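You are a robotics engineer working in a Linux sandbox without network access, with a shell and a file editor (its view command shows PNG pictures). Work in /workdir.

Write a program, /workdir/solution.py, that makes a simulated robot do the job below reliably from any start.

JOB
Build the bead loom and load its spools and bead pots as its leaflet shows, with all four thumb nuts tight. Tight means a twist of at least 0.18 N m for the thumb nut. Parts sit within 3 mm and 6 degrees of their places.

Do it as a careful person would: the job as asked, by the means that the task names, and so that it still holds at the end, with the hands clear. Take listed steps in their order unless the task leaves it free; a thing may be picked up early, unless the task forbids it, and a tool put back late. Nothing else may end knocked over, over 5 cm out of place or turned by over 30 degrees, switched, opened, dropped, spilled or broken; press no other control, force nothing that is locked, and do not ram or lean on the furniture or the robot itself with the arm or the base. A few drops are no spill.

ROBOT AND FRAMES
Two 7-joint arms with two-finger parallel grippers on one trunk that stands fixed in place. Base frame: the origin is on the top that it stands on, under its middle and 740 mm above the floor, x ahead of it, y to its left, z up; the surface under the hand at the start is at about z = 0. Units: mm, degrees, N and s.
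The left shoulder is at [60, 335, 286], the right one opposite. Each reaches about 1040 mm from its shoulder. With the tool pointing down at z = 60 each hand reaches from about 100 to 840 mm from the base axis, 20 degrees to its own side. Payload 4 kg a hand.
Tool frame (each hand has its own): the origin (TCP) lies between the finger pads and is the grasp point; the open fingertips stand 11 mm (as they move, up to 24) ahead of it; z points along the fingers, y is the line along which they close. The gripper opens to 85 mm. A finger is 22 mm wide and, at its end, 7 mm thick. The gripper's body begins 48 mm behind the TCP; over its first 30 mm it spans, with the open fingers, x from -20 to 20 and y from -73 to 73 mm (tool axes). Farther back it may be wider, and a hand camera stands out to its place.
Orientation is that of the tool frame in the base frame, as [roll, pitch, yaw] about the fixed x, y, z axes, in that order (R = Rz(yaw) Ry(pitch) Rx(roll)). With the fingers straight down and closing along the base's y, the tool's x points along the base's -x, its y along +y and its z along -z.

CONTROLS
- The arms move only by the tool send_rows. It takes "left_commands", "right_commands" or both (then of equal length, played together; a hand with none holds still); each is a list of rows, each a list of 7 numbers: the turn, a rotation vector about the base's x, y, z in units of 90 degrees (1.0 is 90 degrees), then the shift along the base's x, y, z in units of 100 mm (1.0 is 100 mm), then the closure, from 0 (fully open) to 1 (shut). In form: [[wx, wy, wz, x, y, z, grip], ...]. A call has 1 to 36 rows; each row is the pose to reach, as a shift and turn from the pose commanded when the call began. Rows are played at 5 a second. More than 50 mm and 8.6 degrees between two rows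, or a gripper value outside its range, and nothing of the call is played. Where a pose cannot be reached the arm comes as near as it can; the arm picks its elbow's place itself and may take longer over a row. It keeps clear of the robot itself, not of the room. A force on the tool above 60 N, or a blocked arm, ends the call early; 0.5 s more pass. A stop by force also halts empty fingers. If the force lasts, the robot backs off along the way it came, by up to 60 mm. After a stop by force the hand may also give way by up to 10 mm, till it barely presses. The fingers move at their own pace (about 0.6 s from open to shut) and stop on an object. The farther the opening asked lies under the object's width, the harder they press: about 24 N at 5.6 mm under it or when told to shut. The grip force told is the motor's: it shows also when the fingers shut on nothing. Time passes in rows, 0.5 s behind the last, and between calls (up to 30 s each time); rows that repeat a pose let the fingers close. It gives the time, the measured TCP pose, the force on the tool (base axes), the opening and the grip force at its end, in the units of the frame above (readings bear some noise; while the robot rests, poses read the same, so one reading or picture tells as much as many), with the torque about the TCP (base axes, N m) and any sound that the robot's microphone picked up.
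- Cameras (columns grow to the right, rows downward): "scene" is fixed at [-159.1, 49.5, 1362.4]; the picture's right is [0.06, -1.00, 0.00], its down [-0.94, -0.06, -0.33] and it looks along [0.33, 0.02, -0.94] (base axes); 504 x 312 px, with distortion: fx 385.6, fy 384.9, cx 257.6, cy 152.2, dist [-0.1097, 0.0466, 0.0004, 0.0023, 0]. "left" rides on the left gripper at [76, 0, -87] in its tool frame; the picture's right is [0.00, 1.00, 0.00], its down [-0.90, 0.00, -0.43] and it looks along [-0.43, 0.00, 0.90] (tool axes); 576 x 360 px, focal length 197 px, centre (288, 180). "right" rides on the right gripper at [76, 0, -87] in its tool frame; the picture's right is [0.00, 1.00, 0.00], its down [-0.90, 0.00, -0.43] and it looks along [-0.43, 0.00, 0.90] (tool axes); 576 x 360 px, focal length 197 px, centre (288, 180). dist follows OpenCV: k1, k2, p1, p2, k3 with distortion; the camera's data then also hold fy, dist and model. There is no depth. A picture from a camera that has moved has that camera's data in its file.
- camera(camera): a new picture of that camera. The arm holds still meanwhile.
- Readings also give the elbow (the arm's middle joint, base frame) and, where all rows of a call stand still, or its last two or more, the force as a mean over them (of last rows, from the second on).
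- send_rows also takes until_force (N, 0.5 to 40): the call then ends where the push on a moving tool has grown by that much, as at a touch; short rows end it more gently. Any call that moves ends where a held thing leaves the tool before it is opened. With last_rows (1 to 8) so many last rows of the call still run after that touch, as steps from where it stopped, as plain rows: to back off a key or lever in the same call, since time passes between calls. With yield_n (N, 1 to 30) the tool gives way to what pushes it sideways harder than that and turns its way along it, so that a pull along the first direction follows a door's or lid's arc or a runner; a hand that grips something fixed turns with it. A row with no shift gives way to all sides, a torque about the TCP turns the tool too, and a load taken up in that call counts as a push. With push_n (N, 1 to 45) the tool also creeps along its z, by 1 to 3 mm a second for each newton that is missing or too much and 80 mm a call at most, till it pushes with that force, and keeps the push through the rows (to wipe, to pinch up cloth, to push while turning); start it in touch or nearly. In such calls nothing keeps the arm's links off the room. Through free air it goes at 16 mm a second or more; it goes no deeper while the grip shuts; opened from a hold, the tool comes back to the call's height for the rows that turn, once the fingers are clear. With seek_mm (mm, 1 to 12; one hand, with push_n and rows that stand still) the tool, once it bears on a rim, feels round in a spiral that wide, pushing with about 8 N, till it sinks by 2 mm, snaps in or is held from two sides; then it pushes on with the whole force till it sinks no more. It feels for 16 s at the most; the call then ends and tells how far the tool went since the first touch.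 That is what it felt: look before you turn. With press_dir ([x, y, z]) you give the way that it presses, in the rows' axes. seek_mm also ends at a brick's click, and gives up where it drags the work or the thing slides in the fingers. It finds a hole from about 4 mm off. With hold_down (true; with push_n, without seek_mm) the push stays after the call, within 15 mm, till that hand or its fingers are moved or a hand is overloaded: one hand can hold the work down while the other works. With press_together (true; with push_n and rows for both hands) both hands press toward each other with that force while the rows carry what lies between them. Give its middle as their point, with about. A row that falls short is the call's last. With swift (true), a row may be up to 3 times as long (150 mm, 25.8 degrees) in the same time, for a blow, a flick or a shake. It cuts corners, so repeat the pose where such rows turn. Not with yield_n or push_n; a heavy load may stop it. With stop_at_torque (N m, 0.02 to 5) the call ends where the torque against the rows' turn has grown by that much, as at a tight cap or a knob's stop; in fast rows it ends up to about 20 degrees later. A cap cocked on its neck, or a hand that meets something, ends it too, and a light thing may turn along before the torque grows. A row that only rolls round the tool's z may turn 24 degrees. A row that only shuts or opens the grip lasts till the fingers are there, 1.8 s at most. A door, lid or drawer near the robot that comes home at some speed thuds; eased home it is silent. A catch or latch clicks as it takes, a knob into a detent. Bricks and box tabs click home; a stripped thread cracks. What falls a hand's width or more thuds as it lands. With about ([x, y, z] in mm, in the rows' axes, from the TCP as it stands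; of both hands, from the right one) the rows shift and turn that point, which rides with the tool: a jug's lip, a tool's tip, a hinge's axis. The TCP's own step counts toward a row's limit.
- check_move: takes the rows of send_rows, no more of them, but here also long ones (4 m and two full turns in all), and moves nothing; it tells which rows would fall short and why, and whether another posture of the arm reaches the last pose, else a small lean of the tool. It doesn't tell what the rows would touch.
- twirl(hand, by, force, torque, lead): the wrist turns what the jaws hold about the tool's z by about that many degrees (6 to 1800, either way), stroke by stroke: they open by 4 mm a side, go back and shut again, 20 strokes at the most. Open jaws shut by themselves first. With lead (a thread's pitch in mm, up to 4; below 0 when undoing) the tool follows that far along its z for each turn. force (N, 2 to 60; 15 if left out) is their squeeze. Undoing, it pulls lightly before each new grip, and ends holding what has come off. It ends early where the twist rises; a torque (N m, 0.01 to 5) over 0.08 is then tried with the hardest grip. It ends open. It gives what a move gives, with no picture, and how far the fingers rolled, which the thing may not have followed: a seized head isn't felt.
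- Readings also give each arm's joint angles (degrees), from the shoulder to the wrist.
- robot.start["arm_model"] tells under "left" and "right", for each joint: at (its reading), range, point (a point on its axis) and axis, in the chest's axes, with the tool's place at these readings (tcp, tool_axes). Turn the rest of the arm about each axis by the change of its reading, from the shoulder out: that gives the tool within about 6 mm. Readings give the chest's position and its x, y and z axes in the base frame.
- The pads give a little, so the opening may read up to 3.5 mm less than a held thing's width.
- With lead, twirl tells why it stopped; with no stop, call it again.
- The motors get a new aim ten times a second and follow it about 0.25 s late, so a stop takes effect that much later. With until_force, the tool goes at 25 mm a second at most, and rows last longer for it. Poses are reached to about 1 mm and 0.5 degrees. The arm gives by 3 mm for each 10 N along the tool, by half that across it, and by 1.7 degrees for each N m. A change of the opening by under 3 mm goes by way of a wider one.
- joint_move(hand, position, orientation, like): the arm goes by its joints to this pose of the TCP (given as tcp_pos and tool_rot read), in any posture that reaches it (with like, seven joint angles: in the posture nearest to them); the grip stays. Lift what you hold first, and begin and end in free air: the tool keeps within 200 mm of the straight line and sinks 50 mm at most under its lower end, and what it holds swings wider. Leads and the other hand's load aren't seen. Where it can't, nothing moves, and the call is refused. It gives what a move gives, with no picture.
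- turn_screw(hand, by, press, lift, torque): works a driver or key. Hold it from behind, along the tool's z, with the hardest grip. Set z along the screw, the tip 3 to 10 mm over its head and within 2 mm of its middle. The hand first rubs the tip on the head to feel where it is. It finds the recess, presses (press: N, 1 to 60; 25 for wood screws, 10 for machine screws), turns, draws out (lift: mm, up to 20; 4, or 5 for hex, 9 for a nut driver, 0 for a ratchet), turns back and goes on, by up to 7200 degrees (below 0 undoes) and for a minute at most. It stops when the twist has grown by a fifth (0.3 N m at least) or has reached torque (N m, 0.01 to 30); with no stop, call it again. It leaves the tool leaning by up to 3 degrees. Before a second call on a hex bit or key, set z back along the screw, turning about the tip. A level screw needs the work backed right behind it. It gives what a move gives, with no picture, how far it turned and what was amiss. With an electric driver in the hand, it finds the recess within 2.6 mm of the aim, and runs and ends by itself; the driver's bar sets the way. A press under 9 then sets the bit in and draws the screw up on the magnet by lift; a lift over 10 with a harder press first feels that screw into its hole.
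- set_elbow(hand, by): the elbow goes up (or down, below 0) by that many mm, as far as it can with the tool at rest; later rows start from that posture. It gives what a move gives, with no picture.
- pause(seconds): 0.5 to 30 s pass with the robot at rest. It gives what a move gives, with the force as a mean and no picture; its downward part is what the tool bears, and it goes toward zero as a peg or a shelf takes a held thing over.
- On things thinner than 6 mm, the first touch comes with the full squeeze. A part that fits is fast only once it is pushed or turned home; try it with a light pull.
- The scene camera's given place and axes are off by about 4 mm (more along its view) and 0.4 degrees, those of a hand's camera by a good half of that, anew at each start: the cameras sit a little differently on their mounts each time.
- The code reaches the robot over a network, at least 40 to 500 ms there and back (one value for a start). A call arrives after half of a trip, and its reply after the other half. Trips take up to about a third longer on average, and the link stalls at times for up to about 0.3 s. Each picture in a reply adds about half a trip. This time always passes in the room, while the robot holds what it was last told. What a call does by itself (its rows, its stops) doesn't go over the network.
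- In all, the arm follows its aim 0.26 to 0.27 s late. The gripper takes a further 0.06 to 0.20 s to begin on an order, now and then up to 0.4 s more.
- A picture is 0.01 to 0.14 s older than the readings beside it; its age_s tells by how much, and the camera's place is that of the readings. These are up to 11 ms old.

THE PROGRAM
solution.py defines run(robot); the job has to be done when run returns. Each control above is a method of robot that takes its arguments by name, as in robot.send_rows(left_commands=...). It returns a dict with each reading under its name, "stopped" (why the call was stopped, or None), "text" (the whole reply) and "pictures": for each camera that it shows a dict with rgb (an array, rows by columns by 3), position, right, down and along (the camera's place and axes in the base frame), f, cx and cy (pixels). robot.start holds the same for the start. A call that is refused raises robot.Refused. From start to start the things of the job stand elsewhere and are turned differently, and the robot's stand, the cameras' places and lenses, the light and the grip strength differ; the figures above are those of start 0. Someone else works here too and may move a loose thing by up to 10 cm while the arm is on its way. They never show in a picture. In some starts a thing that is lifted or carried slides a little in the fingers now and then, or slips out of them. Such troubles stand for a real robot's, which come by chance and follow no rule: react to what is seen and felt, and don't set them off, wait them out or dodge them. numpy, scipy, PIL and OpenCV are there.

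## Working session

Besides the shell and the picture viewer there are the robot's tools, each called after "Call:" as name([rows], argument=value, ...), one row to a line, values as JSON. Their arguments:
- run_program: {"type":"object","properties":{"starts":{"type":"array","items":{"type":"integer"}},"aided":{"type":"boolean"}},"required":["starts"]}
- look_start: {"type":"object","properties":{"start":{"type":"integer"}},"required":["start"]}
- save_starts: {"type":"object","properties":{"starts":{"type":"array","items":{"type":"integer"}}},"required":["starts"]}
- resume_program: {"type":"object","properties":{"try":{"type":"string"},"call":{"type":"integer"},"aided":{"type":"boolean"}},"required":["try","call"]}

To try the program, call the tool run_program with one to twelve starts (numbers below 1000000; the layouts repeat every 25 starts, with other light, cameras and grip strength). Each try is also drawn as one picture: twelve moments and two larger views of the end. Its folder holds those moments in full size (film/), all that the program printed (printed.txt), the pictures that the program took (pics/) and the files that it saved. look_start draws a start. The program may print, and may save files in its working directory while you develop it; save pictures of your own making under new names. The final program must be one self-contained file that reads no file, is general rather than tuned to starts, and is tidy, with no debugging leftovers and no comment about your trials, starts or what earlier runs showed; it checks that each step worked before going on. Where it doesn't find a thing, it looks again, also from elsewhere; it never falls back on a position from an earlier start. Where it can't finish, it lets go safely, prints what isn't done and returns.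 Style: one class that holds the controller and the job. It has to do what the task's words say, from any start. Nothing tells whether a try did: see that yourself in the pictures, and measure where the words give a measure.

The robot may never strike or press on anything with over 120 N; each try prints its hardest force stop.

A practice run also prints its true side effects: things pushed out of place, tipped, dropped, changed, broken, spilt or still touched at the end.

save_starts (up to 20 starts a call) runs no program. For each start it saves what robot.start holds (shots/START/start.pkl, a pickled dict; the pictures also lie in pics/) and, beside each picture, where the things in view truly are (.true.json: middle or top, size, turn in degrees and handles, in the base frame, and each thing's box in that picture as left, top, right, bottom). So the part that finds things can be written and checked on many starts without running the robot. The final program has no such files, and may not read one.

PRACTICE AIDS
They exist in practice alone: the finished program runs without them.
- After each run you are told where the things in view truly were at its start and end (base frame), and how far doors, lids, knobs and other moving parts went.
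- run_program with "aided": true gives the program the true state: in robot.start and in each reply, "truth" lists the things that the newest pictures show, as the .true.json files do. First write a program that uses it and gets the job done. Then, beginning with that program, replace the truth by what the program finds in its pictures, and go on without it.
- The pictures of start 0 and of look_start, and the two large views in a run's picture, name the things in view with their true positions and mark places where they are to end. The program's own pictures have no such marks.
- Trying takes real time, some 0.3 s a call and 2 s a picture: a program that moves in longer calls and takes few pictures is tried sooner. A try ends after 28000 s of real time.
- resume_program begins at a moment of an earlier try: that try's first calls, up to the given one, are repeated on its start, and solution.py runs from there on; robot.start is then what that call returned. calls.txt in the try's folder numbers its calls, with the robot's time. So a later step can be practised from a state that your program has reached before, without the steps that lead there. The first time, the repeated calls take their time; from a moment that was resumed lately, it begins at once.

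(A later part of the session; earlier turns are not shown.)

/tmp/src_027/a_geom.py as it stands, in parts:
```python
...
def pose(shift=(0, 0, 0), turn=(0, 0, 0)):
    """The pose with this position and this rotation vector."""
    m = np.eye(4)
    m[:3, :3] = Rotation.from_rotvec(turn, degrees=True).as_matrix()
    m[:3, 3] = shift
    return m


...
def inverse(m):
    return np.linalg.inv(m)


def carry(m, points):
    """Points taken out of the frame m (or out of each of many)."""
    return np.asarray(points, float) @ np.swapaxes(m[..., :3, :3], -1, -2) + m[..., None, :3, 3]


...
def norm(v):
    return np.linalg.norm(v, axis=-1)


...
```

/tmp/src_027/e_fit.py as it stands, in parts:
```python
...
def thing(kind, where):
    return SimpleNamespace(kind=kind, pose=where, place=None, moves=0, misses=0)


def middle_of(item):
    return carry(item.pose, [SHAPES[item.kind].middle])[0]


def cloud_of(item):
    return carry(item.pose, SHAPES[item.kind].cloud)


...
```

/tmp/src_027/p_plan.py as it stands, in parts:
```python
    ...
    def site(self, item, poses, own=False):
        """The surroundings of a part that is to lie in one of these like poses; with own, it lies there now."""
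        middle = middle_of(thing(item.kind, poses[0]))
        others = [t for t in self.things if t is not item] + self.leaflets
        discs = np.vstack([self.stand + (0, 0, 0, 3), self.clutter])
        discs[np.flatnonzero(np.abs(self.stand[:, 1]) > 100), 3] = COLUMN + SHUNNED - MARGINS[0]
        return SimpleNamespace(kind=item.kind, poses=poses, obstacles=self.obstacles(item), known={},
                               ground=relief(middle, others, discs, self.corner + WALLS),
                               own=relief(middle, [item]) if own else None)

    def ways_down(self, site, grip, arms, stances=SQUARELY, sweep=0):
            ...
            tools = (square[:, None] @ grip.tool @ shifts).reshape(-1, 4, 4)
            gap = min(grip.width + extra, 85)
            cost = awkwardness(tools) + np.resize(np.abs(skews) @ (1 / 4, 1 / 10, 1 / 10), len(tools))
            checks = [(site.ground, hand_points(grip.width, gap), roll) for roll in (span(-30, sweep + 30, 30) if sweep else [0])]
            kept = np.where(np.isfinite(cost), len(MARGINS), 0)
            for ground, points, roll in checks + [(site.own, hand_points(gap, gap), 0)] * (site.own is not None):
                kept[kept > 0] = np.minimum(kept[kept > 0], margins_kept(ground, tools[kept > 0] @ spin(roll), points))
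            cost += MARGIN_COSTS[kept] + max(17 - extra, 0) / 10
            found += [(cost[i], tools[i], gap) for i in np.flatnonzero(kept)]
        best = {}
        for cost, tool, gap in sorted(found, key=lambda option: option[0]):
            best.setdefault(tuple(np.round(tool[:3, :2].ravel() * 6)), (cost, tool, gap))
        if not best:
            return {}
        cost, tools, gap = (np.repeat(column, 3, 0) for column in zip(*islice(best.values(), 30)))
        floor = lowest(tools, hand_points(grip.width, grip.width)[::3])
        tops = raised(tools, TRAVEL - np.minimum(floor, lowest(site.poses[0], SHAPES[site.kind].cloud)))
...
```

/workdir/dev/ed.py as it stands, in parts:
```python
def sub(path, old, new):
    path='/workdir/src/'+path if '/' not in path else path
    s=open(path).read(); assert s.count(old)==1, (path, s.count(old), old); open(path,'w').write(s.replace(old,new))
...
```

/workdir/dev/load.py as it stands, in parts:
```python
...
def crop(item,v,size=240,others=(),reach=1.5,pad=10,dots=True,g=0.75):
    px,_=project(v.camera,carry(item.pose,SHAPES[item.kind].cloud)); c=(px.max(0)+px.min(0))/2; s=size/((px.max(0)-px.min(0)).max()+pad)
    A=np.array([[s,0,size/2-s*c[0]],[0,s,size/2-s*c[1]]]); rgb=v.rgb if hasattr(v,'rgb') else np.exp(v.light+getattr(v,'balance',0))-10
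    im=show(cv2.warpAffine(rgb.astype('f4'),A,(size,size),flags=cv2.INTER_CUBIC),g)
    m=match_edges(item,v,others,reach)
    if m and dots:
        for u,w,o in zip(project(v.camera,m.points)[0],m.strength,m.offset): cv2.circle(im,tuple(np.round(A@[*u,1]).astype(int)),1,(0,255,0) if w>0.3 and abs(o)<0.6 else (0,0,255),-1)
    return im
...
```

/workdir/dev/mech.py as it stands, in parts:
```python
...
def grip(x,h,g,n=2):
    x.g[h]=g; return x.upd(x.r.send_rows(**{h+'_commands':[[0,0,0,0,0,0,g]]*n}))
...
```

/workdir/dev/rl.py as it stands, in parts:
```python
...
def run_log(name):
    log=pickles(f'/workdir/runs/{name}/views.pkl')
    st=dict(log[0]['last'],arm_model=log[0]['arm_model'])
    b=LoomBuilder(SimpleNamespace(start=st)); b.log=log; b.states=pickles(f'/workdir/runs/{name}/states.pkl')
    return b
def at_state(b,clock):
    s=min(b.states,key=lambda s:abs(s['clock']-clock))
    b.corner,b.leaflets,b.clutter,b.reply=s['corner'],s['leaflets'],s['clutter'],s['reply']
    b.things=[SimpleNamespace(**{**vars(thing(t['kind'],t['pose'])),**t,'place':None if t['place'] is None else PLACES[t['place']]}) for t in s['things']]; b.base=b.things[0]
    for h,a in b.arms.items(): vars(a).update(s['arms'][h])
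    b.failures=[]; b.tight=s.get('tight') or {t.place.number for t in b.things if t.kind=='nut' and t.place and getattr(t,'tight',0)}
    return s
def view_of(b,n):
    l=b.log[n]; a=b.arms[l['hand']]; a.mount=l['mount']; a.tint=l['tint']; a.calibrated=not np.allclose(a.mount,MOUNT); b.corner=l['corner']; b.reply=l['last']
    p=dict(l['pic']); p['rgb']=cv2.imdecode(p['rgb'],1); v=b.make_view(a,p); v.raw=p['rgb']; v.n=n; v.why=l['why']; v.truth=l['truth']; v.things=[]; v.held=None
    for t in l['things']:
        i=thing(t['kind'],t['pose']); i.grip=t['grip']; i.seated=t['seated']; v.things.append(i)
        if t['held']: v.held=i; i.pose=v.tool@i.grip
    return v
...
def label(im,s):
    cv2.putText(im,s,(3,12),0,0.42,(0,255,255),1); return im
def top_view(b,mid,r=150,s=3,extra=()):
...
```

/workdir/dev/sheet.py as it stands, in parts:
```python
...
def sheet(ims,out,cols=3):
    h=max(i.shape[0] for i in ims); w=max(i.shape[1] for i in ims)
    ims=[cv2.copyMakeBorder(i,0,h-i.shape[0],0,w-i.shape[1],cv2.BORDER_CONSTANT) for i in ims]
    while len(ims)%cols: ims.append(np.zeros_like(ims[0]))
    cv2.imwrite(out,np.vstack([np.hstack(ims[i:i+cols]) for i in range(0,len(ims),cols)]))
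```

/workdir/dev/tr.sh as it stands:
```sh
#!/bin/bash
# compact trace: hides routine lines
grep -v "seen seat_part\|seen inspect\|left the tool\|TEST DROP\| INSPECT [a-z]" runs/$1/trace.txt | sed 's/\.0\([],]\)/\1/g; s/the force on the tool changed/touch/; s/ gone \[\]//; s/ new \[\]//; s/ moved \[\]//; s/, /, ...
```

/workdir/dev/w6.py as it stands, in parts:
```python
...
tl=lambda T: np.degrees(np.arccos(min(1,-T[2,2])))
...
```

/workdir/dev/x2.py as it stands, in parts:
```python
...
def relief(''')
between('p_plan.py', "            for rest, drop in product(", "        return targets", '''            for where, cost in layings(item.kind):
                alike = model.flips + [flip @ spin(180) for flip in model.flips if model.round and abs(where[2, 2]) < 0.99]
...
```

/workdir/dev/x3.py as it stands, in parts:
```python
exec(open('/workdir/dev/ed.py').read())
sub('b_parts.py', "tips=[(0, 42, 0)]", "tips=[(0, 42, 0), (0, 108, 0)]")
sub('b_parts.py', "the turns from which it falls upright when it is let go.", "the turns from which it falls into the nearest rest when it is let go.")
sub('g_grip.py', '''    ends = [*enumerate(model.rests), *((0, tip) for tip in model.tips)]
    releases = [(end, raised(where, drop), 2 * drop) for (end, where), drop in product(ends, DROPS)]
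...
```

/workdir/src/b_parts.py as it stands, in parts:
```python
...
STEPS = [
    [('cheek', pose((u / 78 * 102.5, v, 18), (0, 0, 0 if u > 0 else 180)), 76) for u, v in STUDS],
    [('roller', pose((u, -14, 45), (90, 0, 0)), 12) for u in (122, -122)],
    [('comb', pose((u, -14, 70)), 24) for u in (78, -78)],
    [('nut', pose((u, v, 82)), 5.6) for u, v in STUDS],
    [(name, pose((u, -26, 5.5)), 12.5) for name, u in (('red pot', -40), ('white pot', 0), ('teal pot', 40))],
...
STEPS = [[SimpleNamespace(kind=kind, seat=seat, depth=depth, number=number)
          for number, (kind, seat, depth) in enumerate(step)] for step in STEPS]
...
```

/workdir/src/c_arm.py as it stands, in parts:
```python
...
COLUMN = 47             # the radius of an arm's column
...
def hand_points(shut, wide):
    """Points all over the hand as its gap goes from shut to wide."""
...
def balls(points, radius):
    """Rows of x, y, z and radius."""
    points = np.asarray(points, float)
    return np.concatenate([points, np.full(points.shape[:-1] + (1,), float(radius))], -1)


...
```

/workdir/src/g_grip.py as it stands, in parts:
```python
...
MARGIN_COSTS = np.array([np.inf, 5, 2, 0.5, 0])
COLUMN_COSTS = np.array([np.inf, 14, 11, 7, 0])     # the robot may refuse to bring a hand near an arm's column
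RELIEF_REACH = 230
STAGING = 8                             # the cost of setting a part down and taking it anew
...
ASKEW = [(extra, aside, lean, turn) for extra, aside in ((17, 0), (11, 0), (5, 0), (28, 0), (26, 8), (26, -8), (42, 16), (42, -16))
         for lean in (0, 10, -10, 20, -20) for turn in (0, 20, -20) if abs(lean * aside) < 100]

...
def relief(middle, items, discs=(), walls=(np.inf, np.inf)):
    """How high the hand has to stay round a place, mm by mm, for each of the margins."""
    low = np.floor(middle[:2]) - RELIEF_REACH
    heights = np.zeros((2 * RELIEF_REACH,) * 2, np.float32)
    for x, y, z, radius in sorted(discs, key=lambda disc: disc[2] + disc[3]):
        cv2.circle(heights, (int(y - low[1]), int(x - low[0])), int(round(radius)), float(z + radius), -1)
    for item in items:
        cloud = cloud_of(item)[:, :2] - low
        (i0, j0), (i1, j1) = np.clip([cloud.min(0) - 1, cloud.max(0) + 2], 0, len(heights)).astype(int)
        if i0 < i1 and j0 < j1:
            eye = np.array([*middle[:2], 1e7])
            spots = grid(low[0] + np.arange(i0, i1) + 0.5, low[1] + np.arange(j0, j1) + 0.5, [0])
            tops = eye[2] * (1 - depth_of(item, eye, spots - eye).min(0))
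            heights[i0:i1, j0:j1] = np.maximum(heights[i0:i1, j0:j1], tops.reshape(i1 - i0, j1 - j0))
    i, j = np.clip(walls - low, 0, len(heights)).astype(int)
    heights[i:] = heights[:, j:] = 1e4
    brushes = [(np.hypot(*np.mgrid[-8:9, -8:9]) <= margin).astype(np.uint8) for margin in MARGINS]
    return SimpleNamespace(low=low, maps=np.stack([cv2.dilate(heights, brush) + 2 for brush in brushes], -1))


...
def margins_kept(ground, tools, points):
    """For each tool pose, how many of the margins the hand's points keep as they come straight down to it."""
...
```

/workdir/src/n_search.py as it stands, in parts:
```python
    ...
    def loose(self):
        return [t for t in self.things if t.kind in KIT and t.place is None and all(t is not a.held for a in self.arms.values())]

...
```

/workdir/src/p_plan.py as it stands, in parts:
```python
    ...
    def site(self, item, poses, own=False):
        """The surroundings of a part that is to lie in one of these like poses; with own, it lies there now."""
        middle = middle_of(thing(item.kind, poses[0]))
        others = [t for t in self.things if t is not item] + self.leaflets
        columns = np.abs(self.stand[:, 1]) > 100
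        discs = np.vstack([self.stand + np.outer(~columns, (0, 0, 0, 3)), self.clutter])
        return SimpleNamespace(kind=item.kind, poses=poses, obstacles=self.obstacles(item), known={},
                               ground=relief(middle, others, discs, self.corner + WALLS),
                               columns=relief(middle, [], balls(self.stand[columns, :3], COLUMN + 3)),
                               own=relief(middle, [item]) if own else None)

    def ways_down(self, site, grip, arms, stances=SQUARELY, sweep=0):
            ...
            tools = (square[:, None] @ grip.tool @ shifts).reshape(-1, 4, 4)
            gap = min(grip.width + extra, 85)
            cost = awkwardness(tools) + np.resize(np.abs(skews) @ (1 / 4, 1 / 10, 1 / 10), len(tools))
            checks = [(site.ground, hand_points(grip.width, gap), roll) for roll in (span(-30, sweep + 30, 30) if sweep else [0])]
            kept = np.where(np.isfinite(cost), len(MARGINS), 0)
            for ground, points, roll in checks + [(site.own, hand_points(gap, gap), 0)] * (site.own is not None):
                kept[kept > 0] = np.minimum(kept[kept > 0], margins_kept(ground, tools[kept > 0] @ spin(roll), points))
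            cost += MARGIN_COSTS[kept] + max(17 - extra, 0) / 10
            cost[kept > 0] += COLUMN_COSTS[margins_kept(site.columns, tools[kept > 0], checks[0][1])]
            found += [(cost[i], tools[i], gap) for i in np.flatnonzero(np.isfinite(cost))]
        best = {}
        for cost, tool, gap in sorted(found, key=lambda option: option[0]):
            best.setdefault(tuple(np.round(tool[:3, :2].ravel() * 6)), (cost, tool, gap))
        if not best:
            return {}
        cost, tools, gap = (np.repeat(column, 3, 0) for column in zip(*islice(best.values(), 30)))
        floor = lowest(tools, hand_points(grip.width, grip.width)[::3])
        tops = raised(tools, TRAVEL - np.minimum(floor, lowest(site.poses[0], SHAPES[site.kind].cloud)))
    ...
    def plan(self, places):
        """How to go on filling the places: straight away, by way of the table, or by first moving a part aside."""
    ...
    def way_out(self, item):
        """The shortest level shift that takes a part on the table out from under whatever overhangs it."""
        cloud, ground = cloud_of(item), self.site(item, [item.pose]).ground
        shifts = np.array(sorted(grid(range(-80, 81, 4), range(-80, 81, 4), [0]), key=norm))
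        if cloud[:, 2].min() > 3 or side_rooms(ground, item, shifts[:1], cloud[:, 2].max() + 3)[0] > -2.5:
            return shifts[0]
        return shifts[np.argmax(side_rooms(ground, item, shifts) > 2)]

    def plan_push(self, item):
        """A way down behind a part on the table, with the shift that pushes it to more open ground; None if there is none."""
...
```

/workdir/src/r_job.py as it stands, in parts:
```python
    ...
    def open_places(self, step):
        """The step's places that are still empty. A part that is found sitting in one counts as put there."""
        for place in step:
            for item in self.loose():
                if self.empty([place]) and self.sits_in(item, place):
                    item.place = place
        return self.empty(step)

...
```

Call:
run_program(starts=[55,92,97,89,91,96,87,82,76,88], aided=true)

```text
start 55: the program ran to its end; ended at 1627 s after 929 calls; force stops 0; side effects: none; picture: runs/028_start55/film.png
truly, at the start (base frame, mm): loom base middle [341.0, 317.0, 47.0], turned -97.0 degrees; loom cheek middle [240.0, 552.0, 26.0], turned -40.0 degrees; loom cheek middle [130.0, 138.0, 26.0], turned 127.0 degrees; loom cheek middle [223.0, 67.0, 26.0], turned -44.0 degrees; warp roller middle [356.0, 507.0, 12.0], turned -80.0 degrees; comb bar middle [365.0, 560.0, 10.0], turned -90.0 degrees; spool pin middle [475.0, 594.0, 31.0], turned 67.0 degrees; warp roller middle [396.0, 97.0, 12.0], turned -102.0 degrees; comb bar middle [255.0, -6.0, 10.0], turned -95.0 degrees; spool pin middle [465.0, 429.0, 31.0], turned -14.0 degrees; blue thread spool middle [463.0, 177.0, 18.0], turned -53.0 degrees; yellow thread spool middle [460.0, 470.0, 18.0], turned -89.0 degrees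; red bead pot middle [467.0, 251.0, 16.0], turned -79.0 degrees; white bead pot middle [159.0, 434.0, 16.0], turned 15.0 degrees; teal bead pot middle [463.0, 308.0, 16.0], turned 107.0 degrees; thumb nut middle [168.0, 291.0, 8.0], turned 8.0 degrees
truly, at the end (base frame, mm): loom base middle [341.0, 316.0, 47.0], turned -97.0 degrees; loom cheek middle [299.0, 425.0, 44.0], turned 83.0 degrees; loom cheek middle [355.0, 211.0, 44.0], turned -97.0 degrees; loom cheek middle [379.0, 415.0, 44.0], turned 83.0 degrees; loom cheek middle [276.0, 221.0, 44.0], turned -97.0 degrees; warp roller middle [342.0, 438.0, 44.0], turned 83.0 degrees; comb bar middle [337.0, 395.0, 80.0], turned -97.0 degrees; warp roller middle [312.0, 196.0, 44.0], turned 83.0 degrees; comb bar middle [317.0, 240.0, 80.0], turned -97.0 degrees; spool pin middle [394.0, 338.0, 36.0], turned 34.0 degrees; blue thread spool middle [394.0, 337.0, 46.0], turned 46.0 degrees; yellow thread spool middle [387.0, 282.0, 46.0], turned -142.0 degrees; red bead pot middle [320.0, 359.0, 21.0], turned -109.0 degrees; white bead pot middle [315.0, 319.0, 21.0], turned -7.0 degrees; teal bead pot middle [310.0, 280.0, 21.0], turned 40.0 degrees; thumb nut middle [297.0, 400.0, 96.0], turned -75.0 degrees
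LEFT []
cpu 218 wall 1846 rss 425 {'DROPPED': 9, 'SEARCH': 12, 'TRUE SLIDE': 5, 'SEEK': 3, 'PICK FAILED': 3, 'TRAVEL FAILED': 1, 'INSERT FAILED': 1, 'STAGE': 1}

start 92: the program ran to its end; ended at 2190 s after 1085 calls; force stops 0; side effects: none; picture: runs/028_start92/film.png
truly, at the start (base frame, mm): loom base middle [316.0, 223.0, 47.0], turned -89.0 degrees; loom cheek middle [112.0, 455.0, 26.0], turned 5.0 degrees; loom cheek middle [192.0, 455.0, 26.0], turned -131.0 degrees; loom cheek middle [422.0, -65.0, 26.0], turned 45.0 degrees; loom cheek middle [107.0, -52.0, 26.0], turned -93.0 degrees; warp roller middle [355.0, 415.0, 12.0], turned -88.0 degrees; comb bar middle [316.0, 458.0, 10.0], turned -91.0 degrees; spool pin middle [207.0, 167.0, 31.0], turned 80.0 degrees; warp roller middle [377.0, 13.0, 12.0], turned -91.0 degrees; comb bar middle [305.0, -80.0, 10.0], turned -171.0 degrees; spool pin middle [32.0, 124.0, 31.0], turned 119.0 degrees; blue thread spool middle [217.0, -11.0, 18.0], turned -48.0 degrees; yellow thread spool middle [257.0, 501.0, 18.0], turned -171.0 degrees; red bead pot middle [426.0, 194.0, 16.0], turned -39.0 degrees; white bead pot middle [433.0, 273.0, 16.0], turned -90.0 degrees; teal bead pot middle [429.0, 327.0, 16.0], turned -154.0 degrees
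truly, at the end (base frame, mm): loom base middle [316.0, 223.0, 47.0], turned -89.0 degrees; loom cheek middle [265.0, 119.0, 44.0], turned -89.0 degrees; loom cheek middle [261.0, 325.0, 44.0], turned 91.0 degrees; loom cheek middle [344.0, 121.0, 44.0], turned -89.0 degrees; loom cheek middle [340.0, 326.0, 44.0], turned 91.0 degrees; warp roller middle [305.0, 101.0, 44.0], turned -89.0 degrees; comb bar middle [301.0, 301.0, 80.0], turned -89.0 degrees; spool pin middle [367.0, 196.0, 36.0], turned 19.0 degrees; warp roller middle [300.0, 345.0, 44.0], turned -89.0 degrees; comb bar middle [304.0, 145.0, 80.0], turned -89.0 degrees; spool pin middle [365.0, 252.0, 36.0], turned 60.0 degrees; blue thread spool middle [365.0, 251.0, 46.0], turned 118.0 degrees; yellow thread spool middle [367.0, 196.0, 46.0], turned -95.0 degrees; red bead pot middle [289.0, 263.0, 21.0], turned -98.0 degrees; white bead pot middle [290.0, 223.0, 21.0], turned -83.0 degrees; teal bead pot middle [291.0, 183.0, 21.0], turned -77.0 degrees
LEFT ['a nut is not in its place']
cpu 423 wall 2456 rss 444 {'DROPPED': 10, 'SEARCH': 18, 'STAGE': 31, 'TRUE SLIDE': 2, 'PICK FAILED': 28, 'TRAVEL FAILED': 28}

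start 97: the program ran to its end; ended at 2584 s after 1131 calls; force stops 0; side effects: none; picture: runs/028_start97/film.png
truly, at the start (base frame, mm): loom base middle [320.0, 363.0, 47.0], turned -90.0 degrees; loom cheek middle [291.0, 614.0, 26.0], turned 129.0 degrees; loom cheek middle [270.0, 555.0, 26.0], turned 177.0 degrees; loom cheek middle [136.0, 165.0, 26.0], turned -105.0 degrees; loom cheek middle [406.0, 34.0, 26.0], turned 138.0 degrees; comb bar middle [460.0, 624.0, 10.0], turned -107.0 degrees; warp roller middle [326.0, 146.0, 12.0], turned -95.0 degrees; comb bar middle [315.0, 100.0, 10.0], turned -90.0 degrees; spool pin middle [178.0, 102.0, 31.0], turned 169.0 degrees; blue thread spool middle [210.0, 53.0, 18.0], turned -71.0 degrees; yellow thread spool middle [423.0, 543.0, 18.0], turned 10.0 degrees; red bead pot middle [428.0, 240.0, 16.0], turned 90.0 degrees; white bead pot middle [427.0, 442.0, 16.0], turned -81.0 degrees; teal bead pot middle [225.0, 156.0, 16.0], turned 100.0 degrees; thumb nut middle [75.0, 160.0, 8.0], turned -65.0 degrees; thumb nut middle [162.0, 295.0, 22.0], turned -87.0 degrees
truly, at the end (base frame, mm): loom base middle [319.0, 364.0, 47.0], turned -89.0 degrees; loom cheek middle [346.0, 261.0, 44.0], turned -89.0 degrees; loom cheek middle [344.0, 466.0, 44.0], turned 90.0 degrees; loom cheek middle [266.0, 260.0, 44.0], turned -89.0 degrees; loom cheek middle [264.0, 466.0, 44.0], turned 90.0 degrees; warp roller middle [306.0, 485.0, 44.0], turned -90.0 degrees; comb bar middle [305.0, 442.0, 80.0], turned -90.0 degrees; warp roller middle [306.0, 241.0, 44.0], turned -89.0 degrees; comb bar middle [306.0, 286.0, 80.0], turned -89.0 degrees; blue thread spool middle [369.0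, 391.0, 46.0], turned 1.0 degrees; yellow thread spool middle [368.0, 336.0, 46.0], turned 11.0 degrees; red bead pot middle [293.0, 403.0, 21.0], turned -49.0 degrees; white bead pot middle [293.0, 363.0, 21.0], turned -18.0 degrees; teal bead pot middle [293.0, 324.0, 21.0], turned 130.0 degrees; thumb nut middle [344.0, 442.0, 96.0], turned 8.0 degrees; thumb nut middle [266.0, 285.0, 96.0], turned -101.0 degrees
LEFT []
cpu 344 wall 2851 rss 435 {'DROPPED': 9, 'SEARCH': 16, 'PICK FAILED': 3, 'STAGE': 4, 'SEEK': 2}

start 89: the program ran to its end; ended at 1844 s after 957 calls; force stops 0; side effects: none; picture: runs/028_start89/film.png
truly, at the start (base frame, mm): loom base middle [348.0, 108.0, 47.0], turned -92.0 degrees; loom cheek middle [202.0, 308.0, 26.0], turned -73.0 degrees; loom cheek middle [261.0, 360.0, 26.0], turned 84.0 degrees; loom cheek middle [258.0, -157.0, 26.0], turned -162.0 degrees; loom cheek middle [85.0, -63.0, 26.0], turned -130.0 degrees; warp roller middle [371.0, 295.0, 12.0], turned -88.0 degrees; comb bar middle [349.0, 376.0, 10.0], turned -66.0 degrees; spool pin middle [158.0, 353.0, 31.0], turned -14.0 degrees; warp roller middle [387.0, -87.0, 12.0], turned 77.0 degrees; comb bar middle [476.0, -195.0, 10.0], turned 11.0 degrees; blue thread spool middle [270.0, -95.0, 18.0], turned -92.0 degrees; yellow thread spool middle [446.0, 371.0, 18.0], turned 125.0 degrees; red bead pot middle [423.0, -159.0, 16.0], turned -96.0 degrees; white bead pot middle [459.0, 100.0, 16.0], turned 125.0 degrees; teal bead pot middle [119.0, 153.0, 16.0], turned -29.0 degrees; thumb nut middle [270.0, 234.0, 8.0], turned 97.0 degrees
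truly, at the end (base frame, mm): loom base middle [349.0, 108.0, 47.0], turned -92.0 degrees; loom cheek middle [292.0, 7.0, 44.0], turned -92.0 degrees; loom cheek middle [298.0, 212.0, 44.0], turned 88.0 degrees; loom cheek middle [379.0, 210.0, 44.0], turned 88.0 degrees; loom cheek middle [372.0, 5.0, 44.0], turned -92.0 degrees; warp roller middle [340.0, 230.0, 44.0], turned -92.0 degrees; comb bar middle [337.0, 186.0, 80.0], turned -92.0 degrees; warp roller middle [332.0, -13.0, 44.0], turned -92.0 degrees; comb bar middle [332.0, 31.0, 80.0], turned 88.0 degrees; spool pin middle [400.0, 134.0, 36.0], turned 150.0 degrees; blue thread spool middle [399.0, 134.0, 46.0], turned -65.0 degrees; yellow thread spool middle [398.0, 78.0, 46.0], turned 120.0 degrees; red bead pot middle [324.0, 149.0, 21.0], turned -88.0 degrees; white bead pot middle [323.0, 109.0, 21.0], turned 116.0 degrees; teal bead pot middle [322.0, 69.0, 21.0], turned 154.0 degrees; thumb nut middle [378.0, 185.0, 96.0], turned 30.0 degrees
LEFT []
cpu 286 wall 2050 rss 380 {'TRAVEL FAILED': 14, 'SEARCH': 17, 'PICK FAILED': 5, 'DROPPED': 10, 'INSERT FAILED': 1, 'STAGE': 5}

start 91: the program ran to its end; ended at 1793 s after 909 calls; force stops 0; side effects: none; picture: runs/028_start91/film.png
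truly, at the start (base frame, mm): loom base middle [359.0, 367.0, 47.0], turned -90.0 degrees; loom cheek middle [250.0, 649.0, 26.0], turned 64.0 degrees; loom cheek middle [139.0, 255.0, 26.0], turned 135.0 degrees; loom cheek middle [137.0, 139.0, 26.0], turned -35.0 degrees; warp roller middle [382.0, 698.0, 12.0], turned -96.0 degrees; comb bar middle [445.0, 637.0, 10.0], turned 106.0 degrees; spool pin middle [249.0, 293.0, 31.0], turned -98.0 degrees; warp roller middle [423.0, 56.0, 12.0], turned 10.0 degrees; comb bar middle [390.0, 170.0, 10.0], turned -87.0 degrees; spool pin middle [502.0, 168.0, 31.0], turned 84.0 degrees; blue thread spool middle [228.0, 207.0, 18.0], turned 118.0 degrees; yellow thread spool middle [349.0, 596.0, 18.0], turned 105.0 degrees; red bead pot middle [478.0, 324.0, 16.0], turned -89.0 degrees; white bead pot middle [465.0, 517.0, 16.0], turned -106.0 degrees; teal bead pot middle [473.0, 447.0, 16.0], turned -93.0 degrees; thumb nut middle [170.0, 382.0, 8.0], turned 40.0 degrees
truly, at the end (base frame, mm): loom base middle [359.0, 367.0, 47.0], turned -90.0 degrees; loom cheek middle [306.0, 264.0, 44.0], turned -90.0 degrees; loom cheek middle [385.0, 265.0, 44.0], turned -90.0 degrees; loom cheek middle [385.0, 469.0, 44.0], turned 91.0 degrees; loom cheek middle [304.0, 470.0, 44.0], turned 90.0 degrees; warp roller middle [344.0, 488.0, 44.0], turned 90.0 degrees; comb bar middle [344.0, 445.0, 80.0], turned 90.0 degrees; spool pin middle [409.0, 340.0, 36.0], turned -45.0 degrees; warp roller middle [345.0, 246.0, 44.0], turned 90.0 degrees; comb bar middle [346.0, 289.0, 80.0], turned -90.0 degrees; spool pin middle [409.0, 395.0, 36.0], turned 41.0 degrees; blue thread spool middle [409.0, 396.0, 46.0], turned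 -152.0 degrees; yellow thread spool middle [409.0, 340.0, 46.0], turned 131.0 degrees; red bead pot middle [333.0, 407.0, 21.0], turned -43.0 degrees; white bead pot middle [333.0, 367.0, 21.0], turned -155.0 degrees; teal bead pot middle [332.0, 327.0, 21.0], turned -93.0 degrees
LEFT []
cpu 316 wall 2074 rss 415 {'DROPPED': 9, 'SEARCH': 12, 'TRUE SLIDE': 2, 'SEEK': 1, 'STAGE': 3, 'PICK FAILED': 3, 'TRAVEL FAILED': 4}

start 96: the program ran to its end; ended at 1856 s after 1046 calls; force stops 0; side effects: none; picture: runs/028_start96/film.png
truly, at the start (base frame, mm): loom base middle [359.0, 105.0, 47.0], turned -90.0 degrees; loom cheek middle [240.0, 302.0, 26.0], turned 16.0 degrees; loom cheek middle [138.0, 230.0, 26.0], turned -50.0 degrees; loom cheek middle [78.0, -120.0, 26.0], turned -40.0 degrees; loom cheek middle [100.0, -25.0, 26.0], turned -84.0 degrees; warp roller middle [385.0, 284.0, 12.0], turned -89.0 degrees; comb bar middle [201.0, 374.0, 10.0], turned 123.0 degrees; spool pin middle [263.0, 45.0, 31.0], turned 85.0 degrees; warp roller middle [406.0, -106.0, 12.0], turned -66.0 degrees; comb bar middle [256.0, -79.0, 10.0], turned -105.0 degrees; blue thread spool middle [487.0, -22.0, 18.0], turned 162.0 degrees; yellow thread spool middle [480.0, 228.0, 18.0], turned -85.0 degrees; red bead pot middle [478.0, 36.0, 16.0], turned 24.0 degrees; white bead pot middle [475.0, 174.0, 16.0], turned -171.0 degrees; teal bead pot middle [351.0, 374.0, 16.0], turned -40.0 degrees; thumb nut middle [256.0, -153.0, 8.0], turned 26.0 degrees
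truly, at the end (base frame, mm): loom base middle [359.0, 105.0, 47.0], turned -90.0 degrees; loom cheek middle [386.0, 208.0, 44.0], turned 90.0 degrees; loom cheek middle [305.0, 208.0, 44.0], turned 90.0 degrees; loom cheek middle [305.0, 2.0, 44.0], turned -90.0 degrees; loom cheek middle [386.0, 2.0, 44.0], turned -90.0 degrees; warp roller middle [346.0, -18.0, 44.0], turned -90.0 degrees; comb bar middle [346.0, 184.0, 80.0], turned 90.0 degrees; spool pin middle [409.0, 134.0, 36.0], turned 159.0 degrees; warp roller middle [347.0, 228.0, 44.0], turned 90.0 degrees; comb bar middle [345.0, 28.0, 80.0], turned -90.0 degrees; spool pin middle [409.0, 78.0, 36.0], turned 79.0 degrees; blue thread spool middle [409.0, 134.0, 46.0], turned -157.0 degrees; yellow thread spool middle [409.0, 77.0, 46.0], turned -162.0 degrees; red bead pot middle [333.0, 145.0, 21.0], turned 14.0 degrees; white bead pot middle [333.0, 106.0, 21.0], turned 155.0 degrees; teal bead pot middle [333.0, 65.0, 21.0], turned -70.0 degrees
LEFT []
cpu 246 wall 2115 rss 395 {'DROPPED': 10, 'SEARCH': 18, 'STAGE': 8, 'TRAVEL FAILED': 3, 'PICK FAILED': 6, 'TRUE SLIDE': 3, 'SEEK': 2, 'INSERT FAILED': 1}

start 87: the program ran to its end; ended at 1643 s after 912 calls; force stops 0; side effects: none; picture: runs/028_start87/film.png
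truly, at the start (base frame, mm): loom base middle [359.0, 205.0, 47.0], turned -90.0 degrees; loom cheek middle [234.0, 460.0, 26.0], turned -103.0 degrees; loom cheek middle [455.0, 444.0, 26.0], turned 61.0 degrees; loom cheek middle [288.0, -23.0, 26.0], turned 102.0 degrees; loom cheek middle [545.0, -66.0, 26.0], turned -112.0 degrees; warp roller middle [379.0, 453.0, 12.0], turned -157.0 degrees; comb bar middle [265.0, 326.0, 10.0], turned 1.0 degrees; spool pin middle [129.0, 146.0, 31.0], turned -161.0 degrees; warp roller middle [183.0, -63.0, 12.0], turned 179.0 degrees; comb bar middle [59.0, 109.0, 10.0], turned -161.0 degrees; spool pin middle [303.0, -105.0, 31.0], turned -128.0 degrees; blue thread spool middle [402.0, -3.0, 18.0], turned -156.0 degrees; yellow thread spool middle [480.0, 264.0, 18.0], turned -70.0 degrees; red bead pot middle [344.0, 21.0, 16.0], turned 179.0 degrees; white bead pot middle [299.0, 421.0, 16.0], turned -129.0 degrees; teal bead pot middle [471.0, 25.0, 16.0], turned 12.0 degrees
truly, at the end (base frame, mm): loom base middle [360.0, 205.0, 47.0], turned -90.0 degrees; loom cheek middle [386.0, 101.0, 44.0], turned -90.0 degrees; loom cheek middle [386.0, 307.0, 44.0], turned 90.0 degrees; loom cheek middle [305.0, 102.0, 44.0], turned -90.0 degrees; loom cheek middle [306.0, 307.0, 44.0], turned 90.0 degrees; warp roller middle [346.0, 83.0, 44.0], turned 90.0 degrees; comb bar middle [346.0, 283.0, 80.0], turned -90.0 degrees; spool pin middle [410.0, 233.0, 36.0], turned -146.0 degrees; warp roller middle [345.0, 327.0, 44.0], turned 90.0 degrees; comb bar middle [346.0, 127.0, 80.0], turned 90.0 degrees; spool pin middle [410.0, 176.0, 36.0], turned -139.0 degrees; blue thread spool middle [410.0, 232.0, 46.0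], turned 84.0 degrees; yellow thread spool middle [410.0, 175.0, 46.0], turned -85.0 degrees; red bead pot middle [334.0, 245.0, 21.0], turned -149.0 degrees; white bead pot middle [334.0, 205.0, 21.0], turned 154.0 degrees; teal bead pot middle [334.0, 164.0, 21.0], turned -3.0 degrees
LEFT []
cpu 216 wall 1844 rss 415 {'SEARCH': 13, 'PICK FAILED': 3, 'DROPPED': 9, 'TRUE SLIDE': 3, 'SEEK': 1, 'STAGE': 4, 'TRAVEL FAILED': 1}

start 82: the program ran to its end; ended at 2590 s after 1112 calls; force stops 0; side effects: none; picture: runs/028_start82/film.png
truly, at the start (base frame, mm): loom base middle [311.0, 360.0, 47.0], turned -90.0 degrees; loom cheek middle [-13.0, 573.0, 26.0], turned 96.0 degrees; loom cheek middle [208.0, 592.0, 26.0], turned -108.0 degrees; loom cheek middle [141.0, 50.0, 26.0], turned 148.0 degrees; warp roller middle [380.0, 550.0, 12.0], turned -81.0 degrees; comb bar middle [273.0, 610.0, 10.0], turned -3.0 degrees; spool pin middle [-11.0, 388.0, 31.0], turned -156.0 degrees; warp roller middle [65.0, 169.0, 12.0], turned -109.0 degrees; comb bar middle [423.0, 153.0, 10.0], turned 14.0 degrees; spool pin middle [214.0, 223.0, 13.0], turned 97.0 degrees; blue thread spool middle [344.0, 85.0, 18.0], turned 17.0 degrees; yellow thread spool middle [419.0, 480.0, 18.0], turned -157.0 degrees; red bead pot middle [387.0, 25.0, 16.0], turned 109.0 degrees; white bead pot middle [168.0, 163.0, 16.0], turned 84.0 degrees; teal bead pot middle [433.0, 415.0, 16.0], turned -100.0 degrees; thumb nut middle [120.0, 237.0, 8.0], turned 144.0 degrees
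truly, at the end (base frame, mm): loom base middle [311.0, 360.0, 47.0], turned -90.0 degrees; loom cheek middle [256.0, 462.0, 44.0], turned 90.0 degrees; loom cheek middle [257.0, 258.0, 44.0], turned -91.0 degrees; loom cheek middle [336.0, 462.0, 44.0], turned 91.0 degrees; loom cheek middle [338.0, 257.0, 44.0], turned -89.0 degrees; warp roller middle [299.0, 238.0, 44.0], turned 90.0 degrees; comb bar middle [296.0, 437.0, 80.0], turned 91.0 degrees; spool pin middle [361.0, 388.0, 36.0], turned -41.0 degrees; warp roller middle [295.0, 481.0, 44.0], turned -90.0 degrees; comb bar middle [298.0, 282.0, 80.0], turned 90.0 degrees; spool pin middle [361.0, 332.0, 36.0], turned -137.0 degrees; blue thread spool middle [361.0, 388.0, 46.0], turned -28.0 degrees; yellow thread spool middle [361.0, 331.0, 46.0], turned -120.0 degrees; red bead pot middle [285.0, 400.0, 21.0], turned 176.0 degrees; white bead pot middle [284.0, 360.0, 21.0], turned 143.0 degrees; teal bead pot middle [285.0, 319.0, 21.0], turned -160.0 degrees
LEFT ['a nut is not in its place']
cpu 440 wall 2691 rss 466 {'DROPPED': 7, 'SEARCH': 16, 'PICK FAILED': 1, 'STAGE': 4}

start 76: the program ran to its end; ended at 2331 s after 1108 calls; force stops 0; side effects: none; picture: runs/028_start76/film.png
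truly, at the start (base frame, mm): loom base middle [359.0, 205.0, 47.0], turned -90.0 degrees; loom cheek middle [211.0, 472.0, 26.0], turned 0.0 degrees; loom cheek middle [73.0, 149.0, 26.0], turned -2.0 degrees; loom cheek middle [186.0, -46.0, 26.0], turned -76.0 degrees; loom cheek middle [263.0, -13.0, 26.0], turned 27.0 degrees; warp roller middle [332.0, 385.0, 12.0], turned -84.0 degrees; comb bar middle [360.0, 468.0, 10.0], turned 39.0 degrees; spool pin middle [264.0, 307.0, 31.0], turned 76.0 degrees; warp roller middle [451.0, -69.0, 12.0], turned -33.0 degrees; comb bar middle [109.0, 23.0, 10.0], turned -25.0 degrees; spool pin middle [473.0, 121.0, 31.0], turned 56.0 degrees; blue thread spool middle [468.0, 24.0, 18.0], turned 75.0 degrees; yellow thread spool middle [466.0, 165.0, 18.0], turned -171.0 degrees; red bead pot middle [356.0, -53.0, 16.0], turned -178.0 degrees; white bead pot middle [472.0, 462.0, 16.0], turned -42.0 degrees; teal bead pot middle [484.0, 223.0, 16.0], turned 9.0 degrees
truly, at the end (base frame, mm): loom base middle [356.0, 205.0, 47.0], turned -89.0 degrees; loom cheek middle [384.0, 103.0, 44.0], turned -89.0 degrees; loom cheek middle [382.0, 308.0, 44.0], turned 90.0 degrees; loom cheek middle [303.0, 102.0, 44.0], turned -89.0 degrees; loom cheek middle [302.0, 307.0, 44.0], turned 91.0 degrees; warp roller middle [342.0, 327.0, 44.0], turned -89.0 degrees; comb bar middle [343.0, 127.0, 80.0], turned -89.0 degrees; warp roller middle [344.0, 84.0, 44.0], turned -89.0 degrees; comb bar middle [342.0, 284.0, 80.0], turned -90.0 degrees; spool pin middle [406.0, 234.0, 36.0], turned 32.0 degrees; blue thread spool middle [406.0, 235.0, 46.0], turned 75.0 degrees; yellow thread spool middle [407.0, 179.0, 46.0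], turned 118.0 degrees; red bead pot middle [330.0, 245.0, 21.0], turned -74.0 degrees; white bead pot middle [331.0, 205.0, 21.0], turned 178.0 degrees; teal bead pot middle [331.0, 165.0, 21.0], turned -20.0 degrees; thumb nut middle [381.0, 284.0, 96.0], turned -111.0 degrees
LEFT []
cpu 397 wall 2655 rss 423 {'DROPPED': 8, 'SEARCH': 17, 'TRAVEL FAILED': 6, 'STAGE': 9, 'PICK FAILED': 4, 'TRUE SLIDE': 1, 'SEEK': 2}

start 88: the program ran to its end; ended at 2673 s after 1313 calls; force stops 0; side effects: none; picture: runs/028_start88/film.png
truly, at the start (base frame, mm): loom base middle [359.0, 406.0, 47.0], turned -90.0 degrees; loom cheek middle [230.0, 620.0, 26.0], turned 29.0 degrees; loom cheek middle [248.0, 213.0, 26.0], turned -37.0 degrees; loom cheek middle [150.0, 143.0, 26.0], turned 95.0 degrees; warp roller middle [376.0, 586.0, 12.0], turned -92.0 degrees; comb bar middle [444.0, 675.0, 10.0], turned -120.0 degrees; spool pin middle [325.0, 230.0, 31.0], turned -94.0 degrees; warp roller middle [433.0, 133.0, 12.0], turned -1.0 degrees; comb bar middle [308.0, 88.0, 10.0], turned 93.0 degrees; spool pin middle [170.0, 414.0, 31.0], turned 93.0 degrees; blue thread spool middle [471.0, 268.0, 18.0], turned -29.0 degrees; yellow thread spool middle [240.0, 689.0, 18.0], turned -50.0 degrees; red bead pot middle [463.0, 409.0, 16.0], turned -79.0 degrees; white bead pot middle [484.0, 548.0, 16.0], turned -170.0 degrees; teal bead pot middle [328.0, 709.0, 16.0], turned -83.0 degrees; thumb nut middle [158.0, 590.0, 8.0], turned -39.0 degrees
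truly, at the end (base frame, mm): loom base middle [359.0, 408.0, 47.0], turned -91.0 degrees; loom cheek middle [303.0, 307.0, 44.0], turned -91.0 degrees; loom cheek middle [383.0, 305.0, 44.0], turned -91.0 degrees; loom cheek middle [307.0, 511.0, 44.0], turned 89.0 degrees; loom cheek middle [388.0, 510.0, 44.0], turned 89.0 degrees; warp roller middle [347.0, 529.0, 44.0], turned 89.0 degrees; comb bar middle [343.0, 330.0, 80.0], turned -91.0 degrees; warp roller middle [344.0, 285.0, 44.0], turned -91.0 degrees; comb bar middle [332.0, 512.0, 52.0], turned -135.0 degrees; blue thread spool middle [410.0, 436.0, 46.0], turned 24.0 degrees; yellow thread spool middle [409.0, 378.0, 46.0], turned -172.0 degrees; red bead pot middle [334.0, 448.0, 21.0], turned -163.0 degrees; white bead pot middle [334.0, 408.0, 21.0], turned 160.0 degrees; teal bead pot middle [332.0, 369.0, 21.0], turned 36.0 degrees; thumb nut middle [303.0, 331.0, 96.0], turned -176.0 degrees; thumb nut middle [387.0, 485.0, 96.0], turned 155.0 degrees
LEFT ['a comb is not in its place']
cpu 532 wall 3074 rss 423 {'DROPPED': 7, 'SEARCH': 16, 'SEEK': 4, 'TRUE SLIDE': 3, 'STAGE': 2, 'PICK FAILED': 1}
```

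```bash
cd /workdir; echo == 92; bash dev/tr.sh 028_start92 190 | grep -A400 -m1 "nut\[13[0-9],33" | head -24; echo == 82;  bash dev/tr.sh 028_start82 200 | grep -A22 -m1 "DROPPED nut"; echo == 88;  bash dev/tr.sh 028_start88 200 | grep -A18 -m1 "DROPPED comb"; echo == 89; grep -h "TRAVEL\|REFUSED" runs/028_start89/trace.txt | sed 's/\.0\([],]\)/\1/g; s/, /,/g' | cut -c1-150 | head -24
```

```text
== 92
989 PLAN nut[134,337,12]t57 left c54=g2+25+6 t51/48 gap43 STAGE 8s
1010   REFUSED it found no way there; nothing moved [140,345,161] [-3,32,30,131,-11,73,-148]
1013   REFUSED it found no way there; nothing moved [140,345,161] [-3,32,30,131,-11,73,-148]
1013   TRAVEL FAILED left [-5,-5,-4,95,-1,55,-104] [-3,32,30,131,-11,73,-148]  way True
1013   PICK FAILED
1013 PLAN nut[134,337,12]t57 left c57=g6+27+3 t36/33 gap68 STAGE 6s
1013   REFUSED it found no way there; nothing moved [132,358,163] [-4,16,30,138,-6,64,31]
1024   REFUSED it found no way there; nothing moved [132,358,163] [-4,16,30,138,-6,64,31]
1024   TRAVEL FAILED left [0,-20,0,120,0,80,-37] [-4,16,30,138,-6,64,31]  way True
1024   PICK FAILED
1024 PLAN nut[134,337,12]t57 left c59=g2+30+6 t51/48 gap43 STAGE 6s
1024   REFUSED it found no way there; nothing moved [140,345,161] [-3,32,30,131,-11,73,-148]
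1035   REFUSED it found no way there; nothing moved [140,345,161] [-3,32,30,131,-11,73,-148]
1035   TRAVEL FAILED left [42,-20,-2,120,-1,80,-91] [-3,32,30,131,-11,73,-148]  way True
1035   PICK FAILED
1035 PLAN nut[134,337,12]t57 left c63=g6+33+3 t36/33 gap68 STAGE 4s
1035   REFUSED it found no way there; nothing moved [132,358,163] [-4,16,30,138,-6,64,31]
1043   REFUSED it found no way there; nothing moved [132,358,163] [-4,16,30,138,-6,64,31]
1043   TRAVEL FAILED left [4,-5,4,95,1,55,-31] [-4,16,30,138,-6,64,31]  way True
1043   PICK FAILED
1043 PLAN nut[134,337,12]t57 left c66=g7+35+3 t43/33 gap68 STAGE 5s
1043   REFUSED it found no way there; nothing moved [141,335,170] [-15,21,30,136,-14,70,44]
1051   REFUSED it found no way there; nothing moved [141,335,170] [-15,21,30,136,-14,70,44]
1051   TRAVEL FAILED left [0,-5,0,95,-0,55,6] [-15,21,30,136,-14,70,44]  way True
== 82
827   DROPPED nut at [344,152,160] had gap 24.2 in pick_up
852   SEARCH [338,152] 55 views 82-88 new ['nut[345,153,8]t0 0.70']
880   base True [0.2,1.5] -0.11
997 PLAN nut[120,236,8]t0 right c7=g1+3+3 t30/30 gap43 seat[-78,-54] 3s
1073   SEARCH [132,224] 37 views 102-109 gone ['nut[120,236,8]t0'] moved ['pin[188,222,7]t97>pin[214,223,9]t82']
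1073   PICK FAILED
1073 PLAN nut NONE 0s
1119   SEARCH [310,362] 60 views 110-117
1338   SEARCH [202,267] 579 views 118-153 moved ['pin[214,223,9]t82>pin[188,221,7]t97']
1338 PLAN nut NONE 0s
1396   SEARCH [312,361] 59 views 154-164
1610   SEARCH [202,267] 579 views 165-201
1610 STEP FAILED nut
1645   DROPPED red pot at [389,20,180] had gap 28.4 in pick_up
1699   SEARCH [381,23] 57 views 203-214 new ['red pot[362,-22,13]t88 0.61']
1809 PLAN red pot[362,-22,13]t88 left c21=g1+7+5 t43/45 gap39 STAGE 2s
1862   slide set_down touch  miss [-0.5,-0.2,2.5] F [0.4,-0.4,1.3] gap 28.4
1877   SEARCH [250,118] 29 views 225-227 moved ['red pot[249,119,17]t0>red pot[250,119,15]t0']
1970   DROPPED pin at [-15,391,186] had gap 5.9 in pick_up
1994   SEARCH [-24,402] 47 views 236-240 new ['pin[-15,441,7]t97 0.55']
1994 PLAN pin[-15,441,7]t97 left c25=g2+4+11 t37/60 gap33 STAGE 4s
2023   seen pick_up 241 0.40=0.47x0.75 n111 [-0.1,-0.6] -0.0
2041   REFUSED it found no way there; nothing moved [245,104,156] [32,58,-30,81,10,106,159]
== 88
665   DROPPED comb at [442,676,155] had gap 20.0 in pick_up
678   SEARCH [438,657] 45 views 70-73 new ['comb[442,675,9]t0 0.64']
718   slide insert touch  miss [2.3,0.5,26.7] F [-0.8,-0.4,-0.2] gap 19.9
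718   SEEK it sank and bears again,or is held from two sidese ['rst touch: [-3.5,-0.2,-24]']
739   seen pick_up 78 0.47=0.51x0.85 n108 [-0.3,0] 0.1
756   TRUE SLIDE 79 [-9.6,-0.2,-0.3]
759   TRUE SLIDE 80 [-9,-0.3,0.2]
769   slide insert touch  miss [0.3,0.1,27.1] F [0.5,0.1,0] gap 20.2
769   SEEK  ['first touch: [-0.5,0.8,-0.5]']
789   TRUE SLIDE 81 [-9.1,0.1,0.2]
800   slide insert touch  miss [-0.7,0.1,26.6] F [-0.8,0.3,0.6] gap 20.2
800   SEEK  ['first touch: [-2.1,5.9,-5.6]']
819   slide insert touch  miss [0.6,-0.1,7.1] F [0.1,-1.3,0.1] gap 20.2
823   base True [3.5,1] -1.31
911   SEARCH [350,485] 30 views 83-101 gone ['comb[351,486,80]t0']
911 PLAN comb NONE 0s
1007   SEARCH [362,409] 60 views 102-121
1195   SEARCH [252,318] 584 views 122-160
1195 PLAN comb NONE 0s
== 89
0   TRAVEL FAILED left [-129,-42,-72,100,-40,94,-121] [0,-25,0,60,0,60,-121]  way False
0   TRAVEL FAILED left [-129,-42,-72,100,-40,94,-121] [0,-25,0,60,0,60,-121]  way False
0   TRAVEL FAILED left [-129,-42,-72,100,-40,94,-121] [0,-25,0,60,0,60,-121]  way False
0   TRAVEL FAILED left [-129,-42,-72,100,-40,94,-121] [0,-25,0,60,0,60,-121]  way False
0   TRAVEL FAILED left [-129,-42,-72,100,-40,94,-121] [0,-25,0,60,0,60,-121]  way False
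0   TRAVEL FAILED left [-129,-42,-72,100,-40,94,-121] [0,-25,0,60,0,60,-121]  way False
0   TRAVEL FAILED left [-129,-42,-72,100,-40,94,-121] [0,-25,0,60,0,60,-121]  way False
0   TRAVEL FAILED left [-129,-42,-72,100,-40,94,-121] [0,-25,0,60,0,60,-121]  way False
0   TRAVEL FAILED left [-129,-42,-72,100,-40,94,-121] [0,-25,0,60,0,60,-121]  way False
0   TRAVEL FAILED left [-129,-42,-72,100,-40,94,-121] [0,-25,0,60,0,60,-121]  way False
0   TRAVEL FAILED left [-129,-42,-72,100,-40,94,-121] [0,-25,0,60,0,60,-121]  way False
0   TRAVEL FAILED left [-129,-42,-72,100,-40,94,-121] [0,-25,0,60,0,60,-121]  way False
0   TRAVEL FAILED left [-129,-42,-72,100,-40,94,-121] [0,-25,0,60,0,60,-121]  way False
0   TRAVEL FAILED left [-129,-42,-72,100,-40,94,-121] [0,-25,0,60,0,60,-121]  way False
47   REFUSED it found no way there; nothing moved [371,329,898] [0,-25,0,60,0,60,-120]
```

```bash
cd /workdir && cat > /tmp/e.py <<'E'
exec(open('/workdir/dev/ed.py').read())
sub('p_plan.py','''                               columns=relief(middle, [], balls(self.stand[columns, :3], COLUMN + 3)),
''','')
sub('p_plan.py','''        columns = np.abs(self.stand[:, 1]) > 100
        discs = np.vstack([self.stand + np.outer(~columns, (0, 0, 0, 3)), self.clutter])
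''','''        discs = np.vstack([self.stand + (0, 0, 0, 3), self.clutter])
''')
sub('p_plan.py','''            cost[kept > 0] += COLUMN_COSTS[margins_kept(site.columns, tools[kept > 0], checks[0][1])]
            found += [(cost[i], tools[i], gap) for i in np.flatnonzero(np.isfinite(cost))]''','''            found += [(cost[i], tools[i], gap) for i in np.flatnonzero(kept)]''')
sub('g_grip.py','''COLUMN_COSTS = np.array([np.inf, 14, 11, 7, 0])     # the robot may refuse to bring a hand near an arm's column\n''','')
sub('g_grip.py','abs(lean * aside) < 100]','abs(lean * aside) < 200]')
sub('p_plan.py','''        cloud, ground = cloud_of(item), self.site(item, [item.pose]).ground
''','''        cloud = cloud_of(item)
        ground = relief(middle_of(item), [t for t in self.things if t is not item], self.stand[np.abs(self.stand[:, 1]) < 100] + (0, 0, 0, 3))
''')
E
python /tmp/e.py
cat > /tmp/t1.py <<'E'
exec(open('/workdir/dev/w6.py').read())
def gap_to_column(way,w):
    p=carry(way.tool,hand_points(w,way.gap)); d=norm(p[:,:2]-(60,335)); return d.min().round(1), carry(inverse(way.tool),p[[d.argmin()]])[0].round(0)
for name,clock in (('028_start92',989),('027_start67',1754),('024_start17',965)):
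    b=run_log(name); at_state(b,clock); item=[t for t in b.loose() if t.kind=='nut'][0]; print(name,middle_of(item),item.pose[:3,2])
    p=b.plan(b.open_places(STEPS[3])); print('  ',p and (p.take.arm.hand,round(p.cost),p.grip.cost,round(p.take.cost),round(tl(p.take.tool)),p.take.gap,gap_to_column(p.take,p.grip.width)))
    w=b.plan_push(item); print('  push',w and (w.arm.hand,round(w.cost),round(tl(w.tool)),w.shift.round(0),gap_to_column(w,0)))
cv2.imwrite('/workdir/v/b.png',top_view(b,middle_of(item),r=150,s=1))
E
cat > /tmp/t2.py <<'E'
exec(open('/workdir/dev/w6.py').read())
b=run_log('028_start82'); ims=[]
for n in (101,102,103,104,105,106,107,108,109):
    v=view_of(b,n); print(n,v.why,b.log[n]['clock'],[(t['centre']) for t in v.truth if t['name']=='thumb nut' and t['centre'][2]<50])
    if n<107: ims.append(label(crop(thing('nut',pose((120,236,0))),v,300,pad=130,dots=False),f'{n} {v.why}'))
print({tuple(np.round(t['centre'])) for l in b.log[102:] for t in l['truth'] if t['name']=='thumb nut' and t['centre'][2]<80})
sheet(ims,'/workdir/v/a.png',3)
E
export OMP_NUM_THREADS=1 OPENBLAS_NUM_THREADS=1; (python /tmp/t1.py > /tmp/o1 2>&1 &  python /tmp/t2.py > /tmp/o2 2>&1; wait); tail -n 22 /tmp/o1; tail -n 12 /tmp/o2; awk '$0 ~ /send_rows|joint_move|camera/' runs/028_start82/calls.txt | awk -F'[ ]+' '{print}' | grep -n "" | sed -n '1,2p' | cut -c1-150
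```

```text
028_start92 [134.12 337.2   11.86] [-0.84 -0.06  0.54]
   ('left', 47, 2, 20, 41, np.float64(51.7), (np.float64(55.8), array([-11., -20.,  24.])))
  push None
027_start67 [135.18 337.04  11.86] [-0.84 -0.04  0.54]
   ('left', 45, 2, 16, 51, np.float64(51.7), (np.float64(57.0), array([11., 13., 24.])))
  push None
024_start17 [134.44 337.22  11.86] [-0.84 -0.06  0.54]
   ('left', 46, 7, 15, 38, np.float64(51.7), (np.float64(55.9), array([-11., -13.,  24.])))
  push None
101 pick_up 1019.7 []
102 look_over 1035.6 []
103 look_over 1038.8 []
104 look_over 1044.6 []
105 look_over 1046.7 []
106 look_over 1058.0 []
107 look_over 1063.3 []
108 look_over 1066.9 []
109 look_over 1072.7 []
set()
1:1 3.6 s joint_move
2:2 6.0 s joint_move
```

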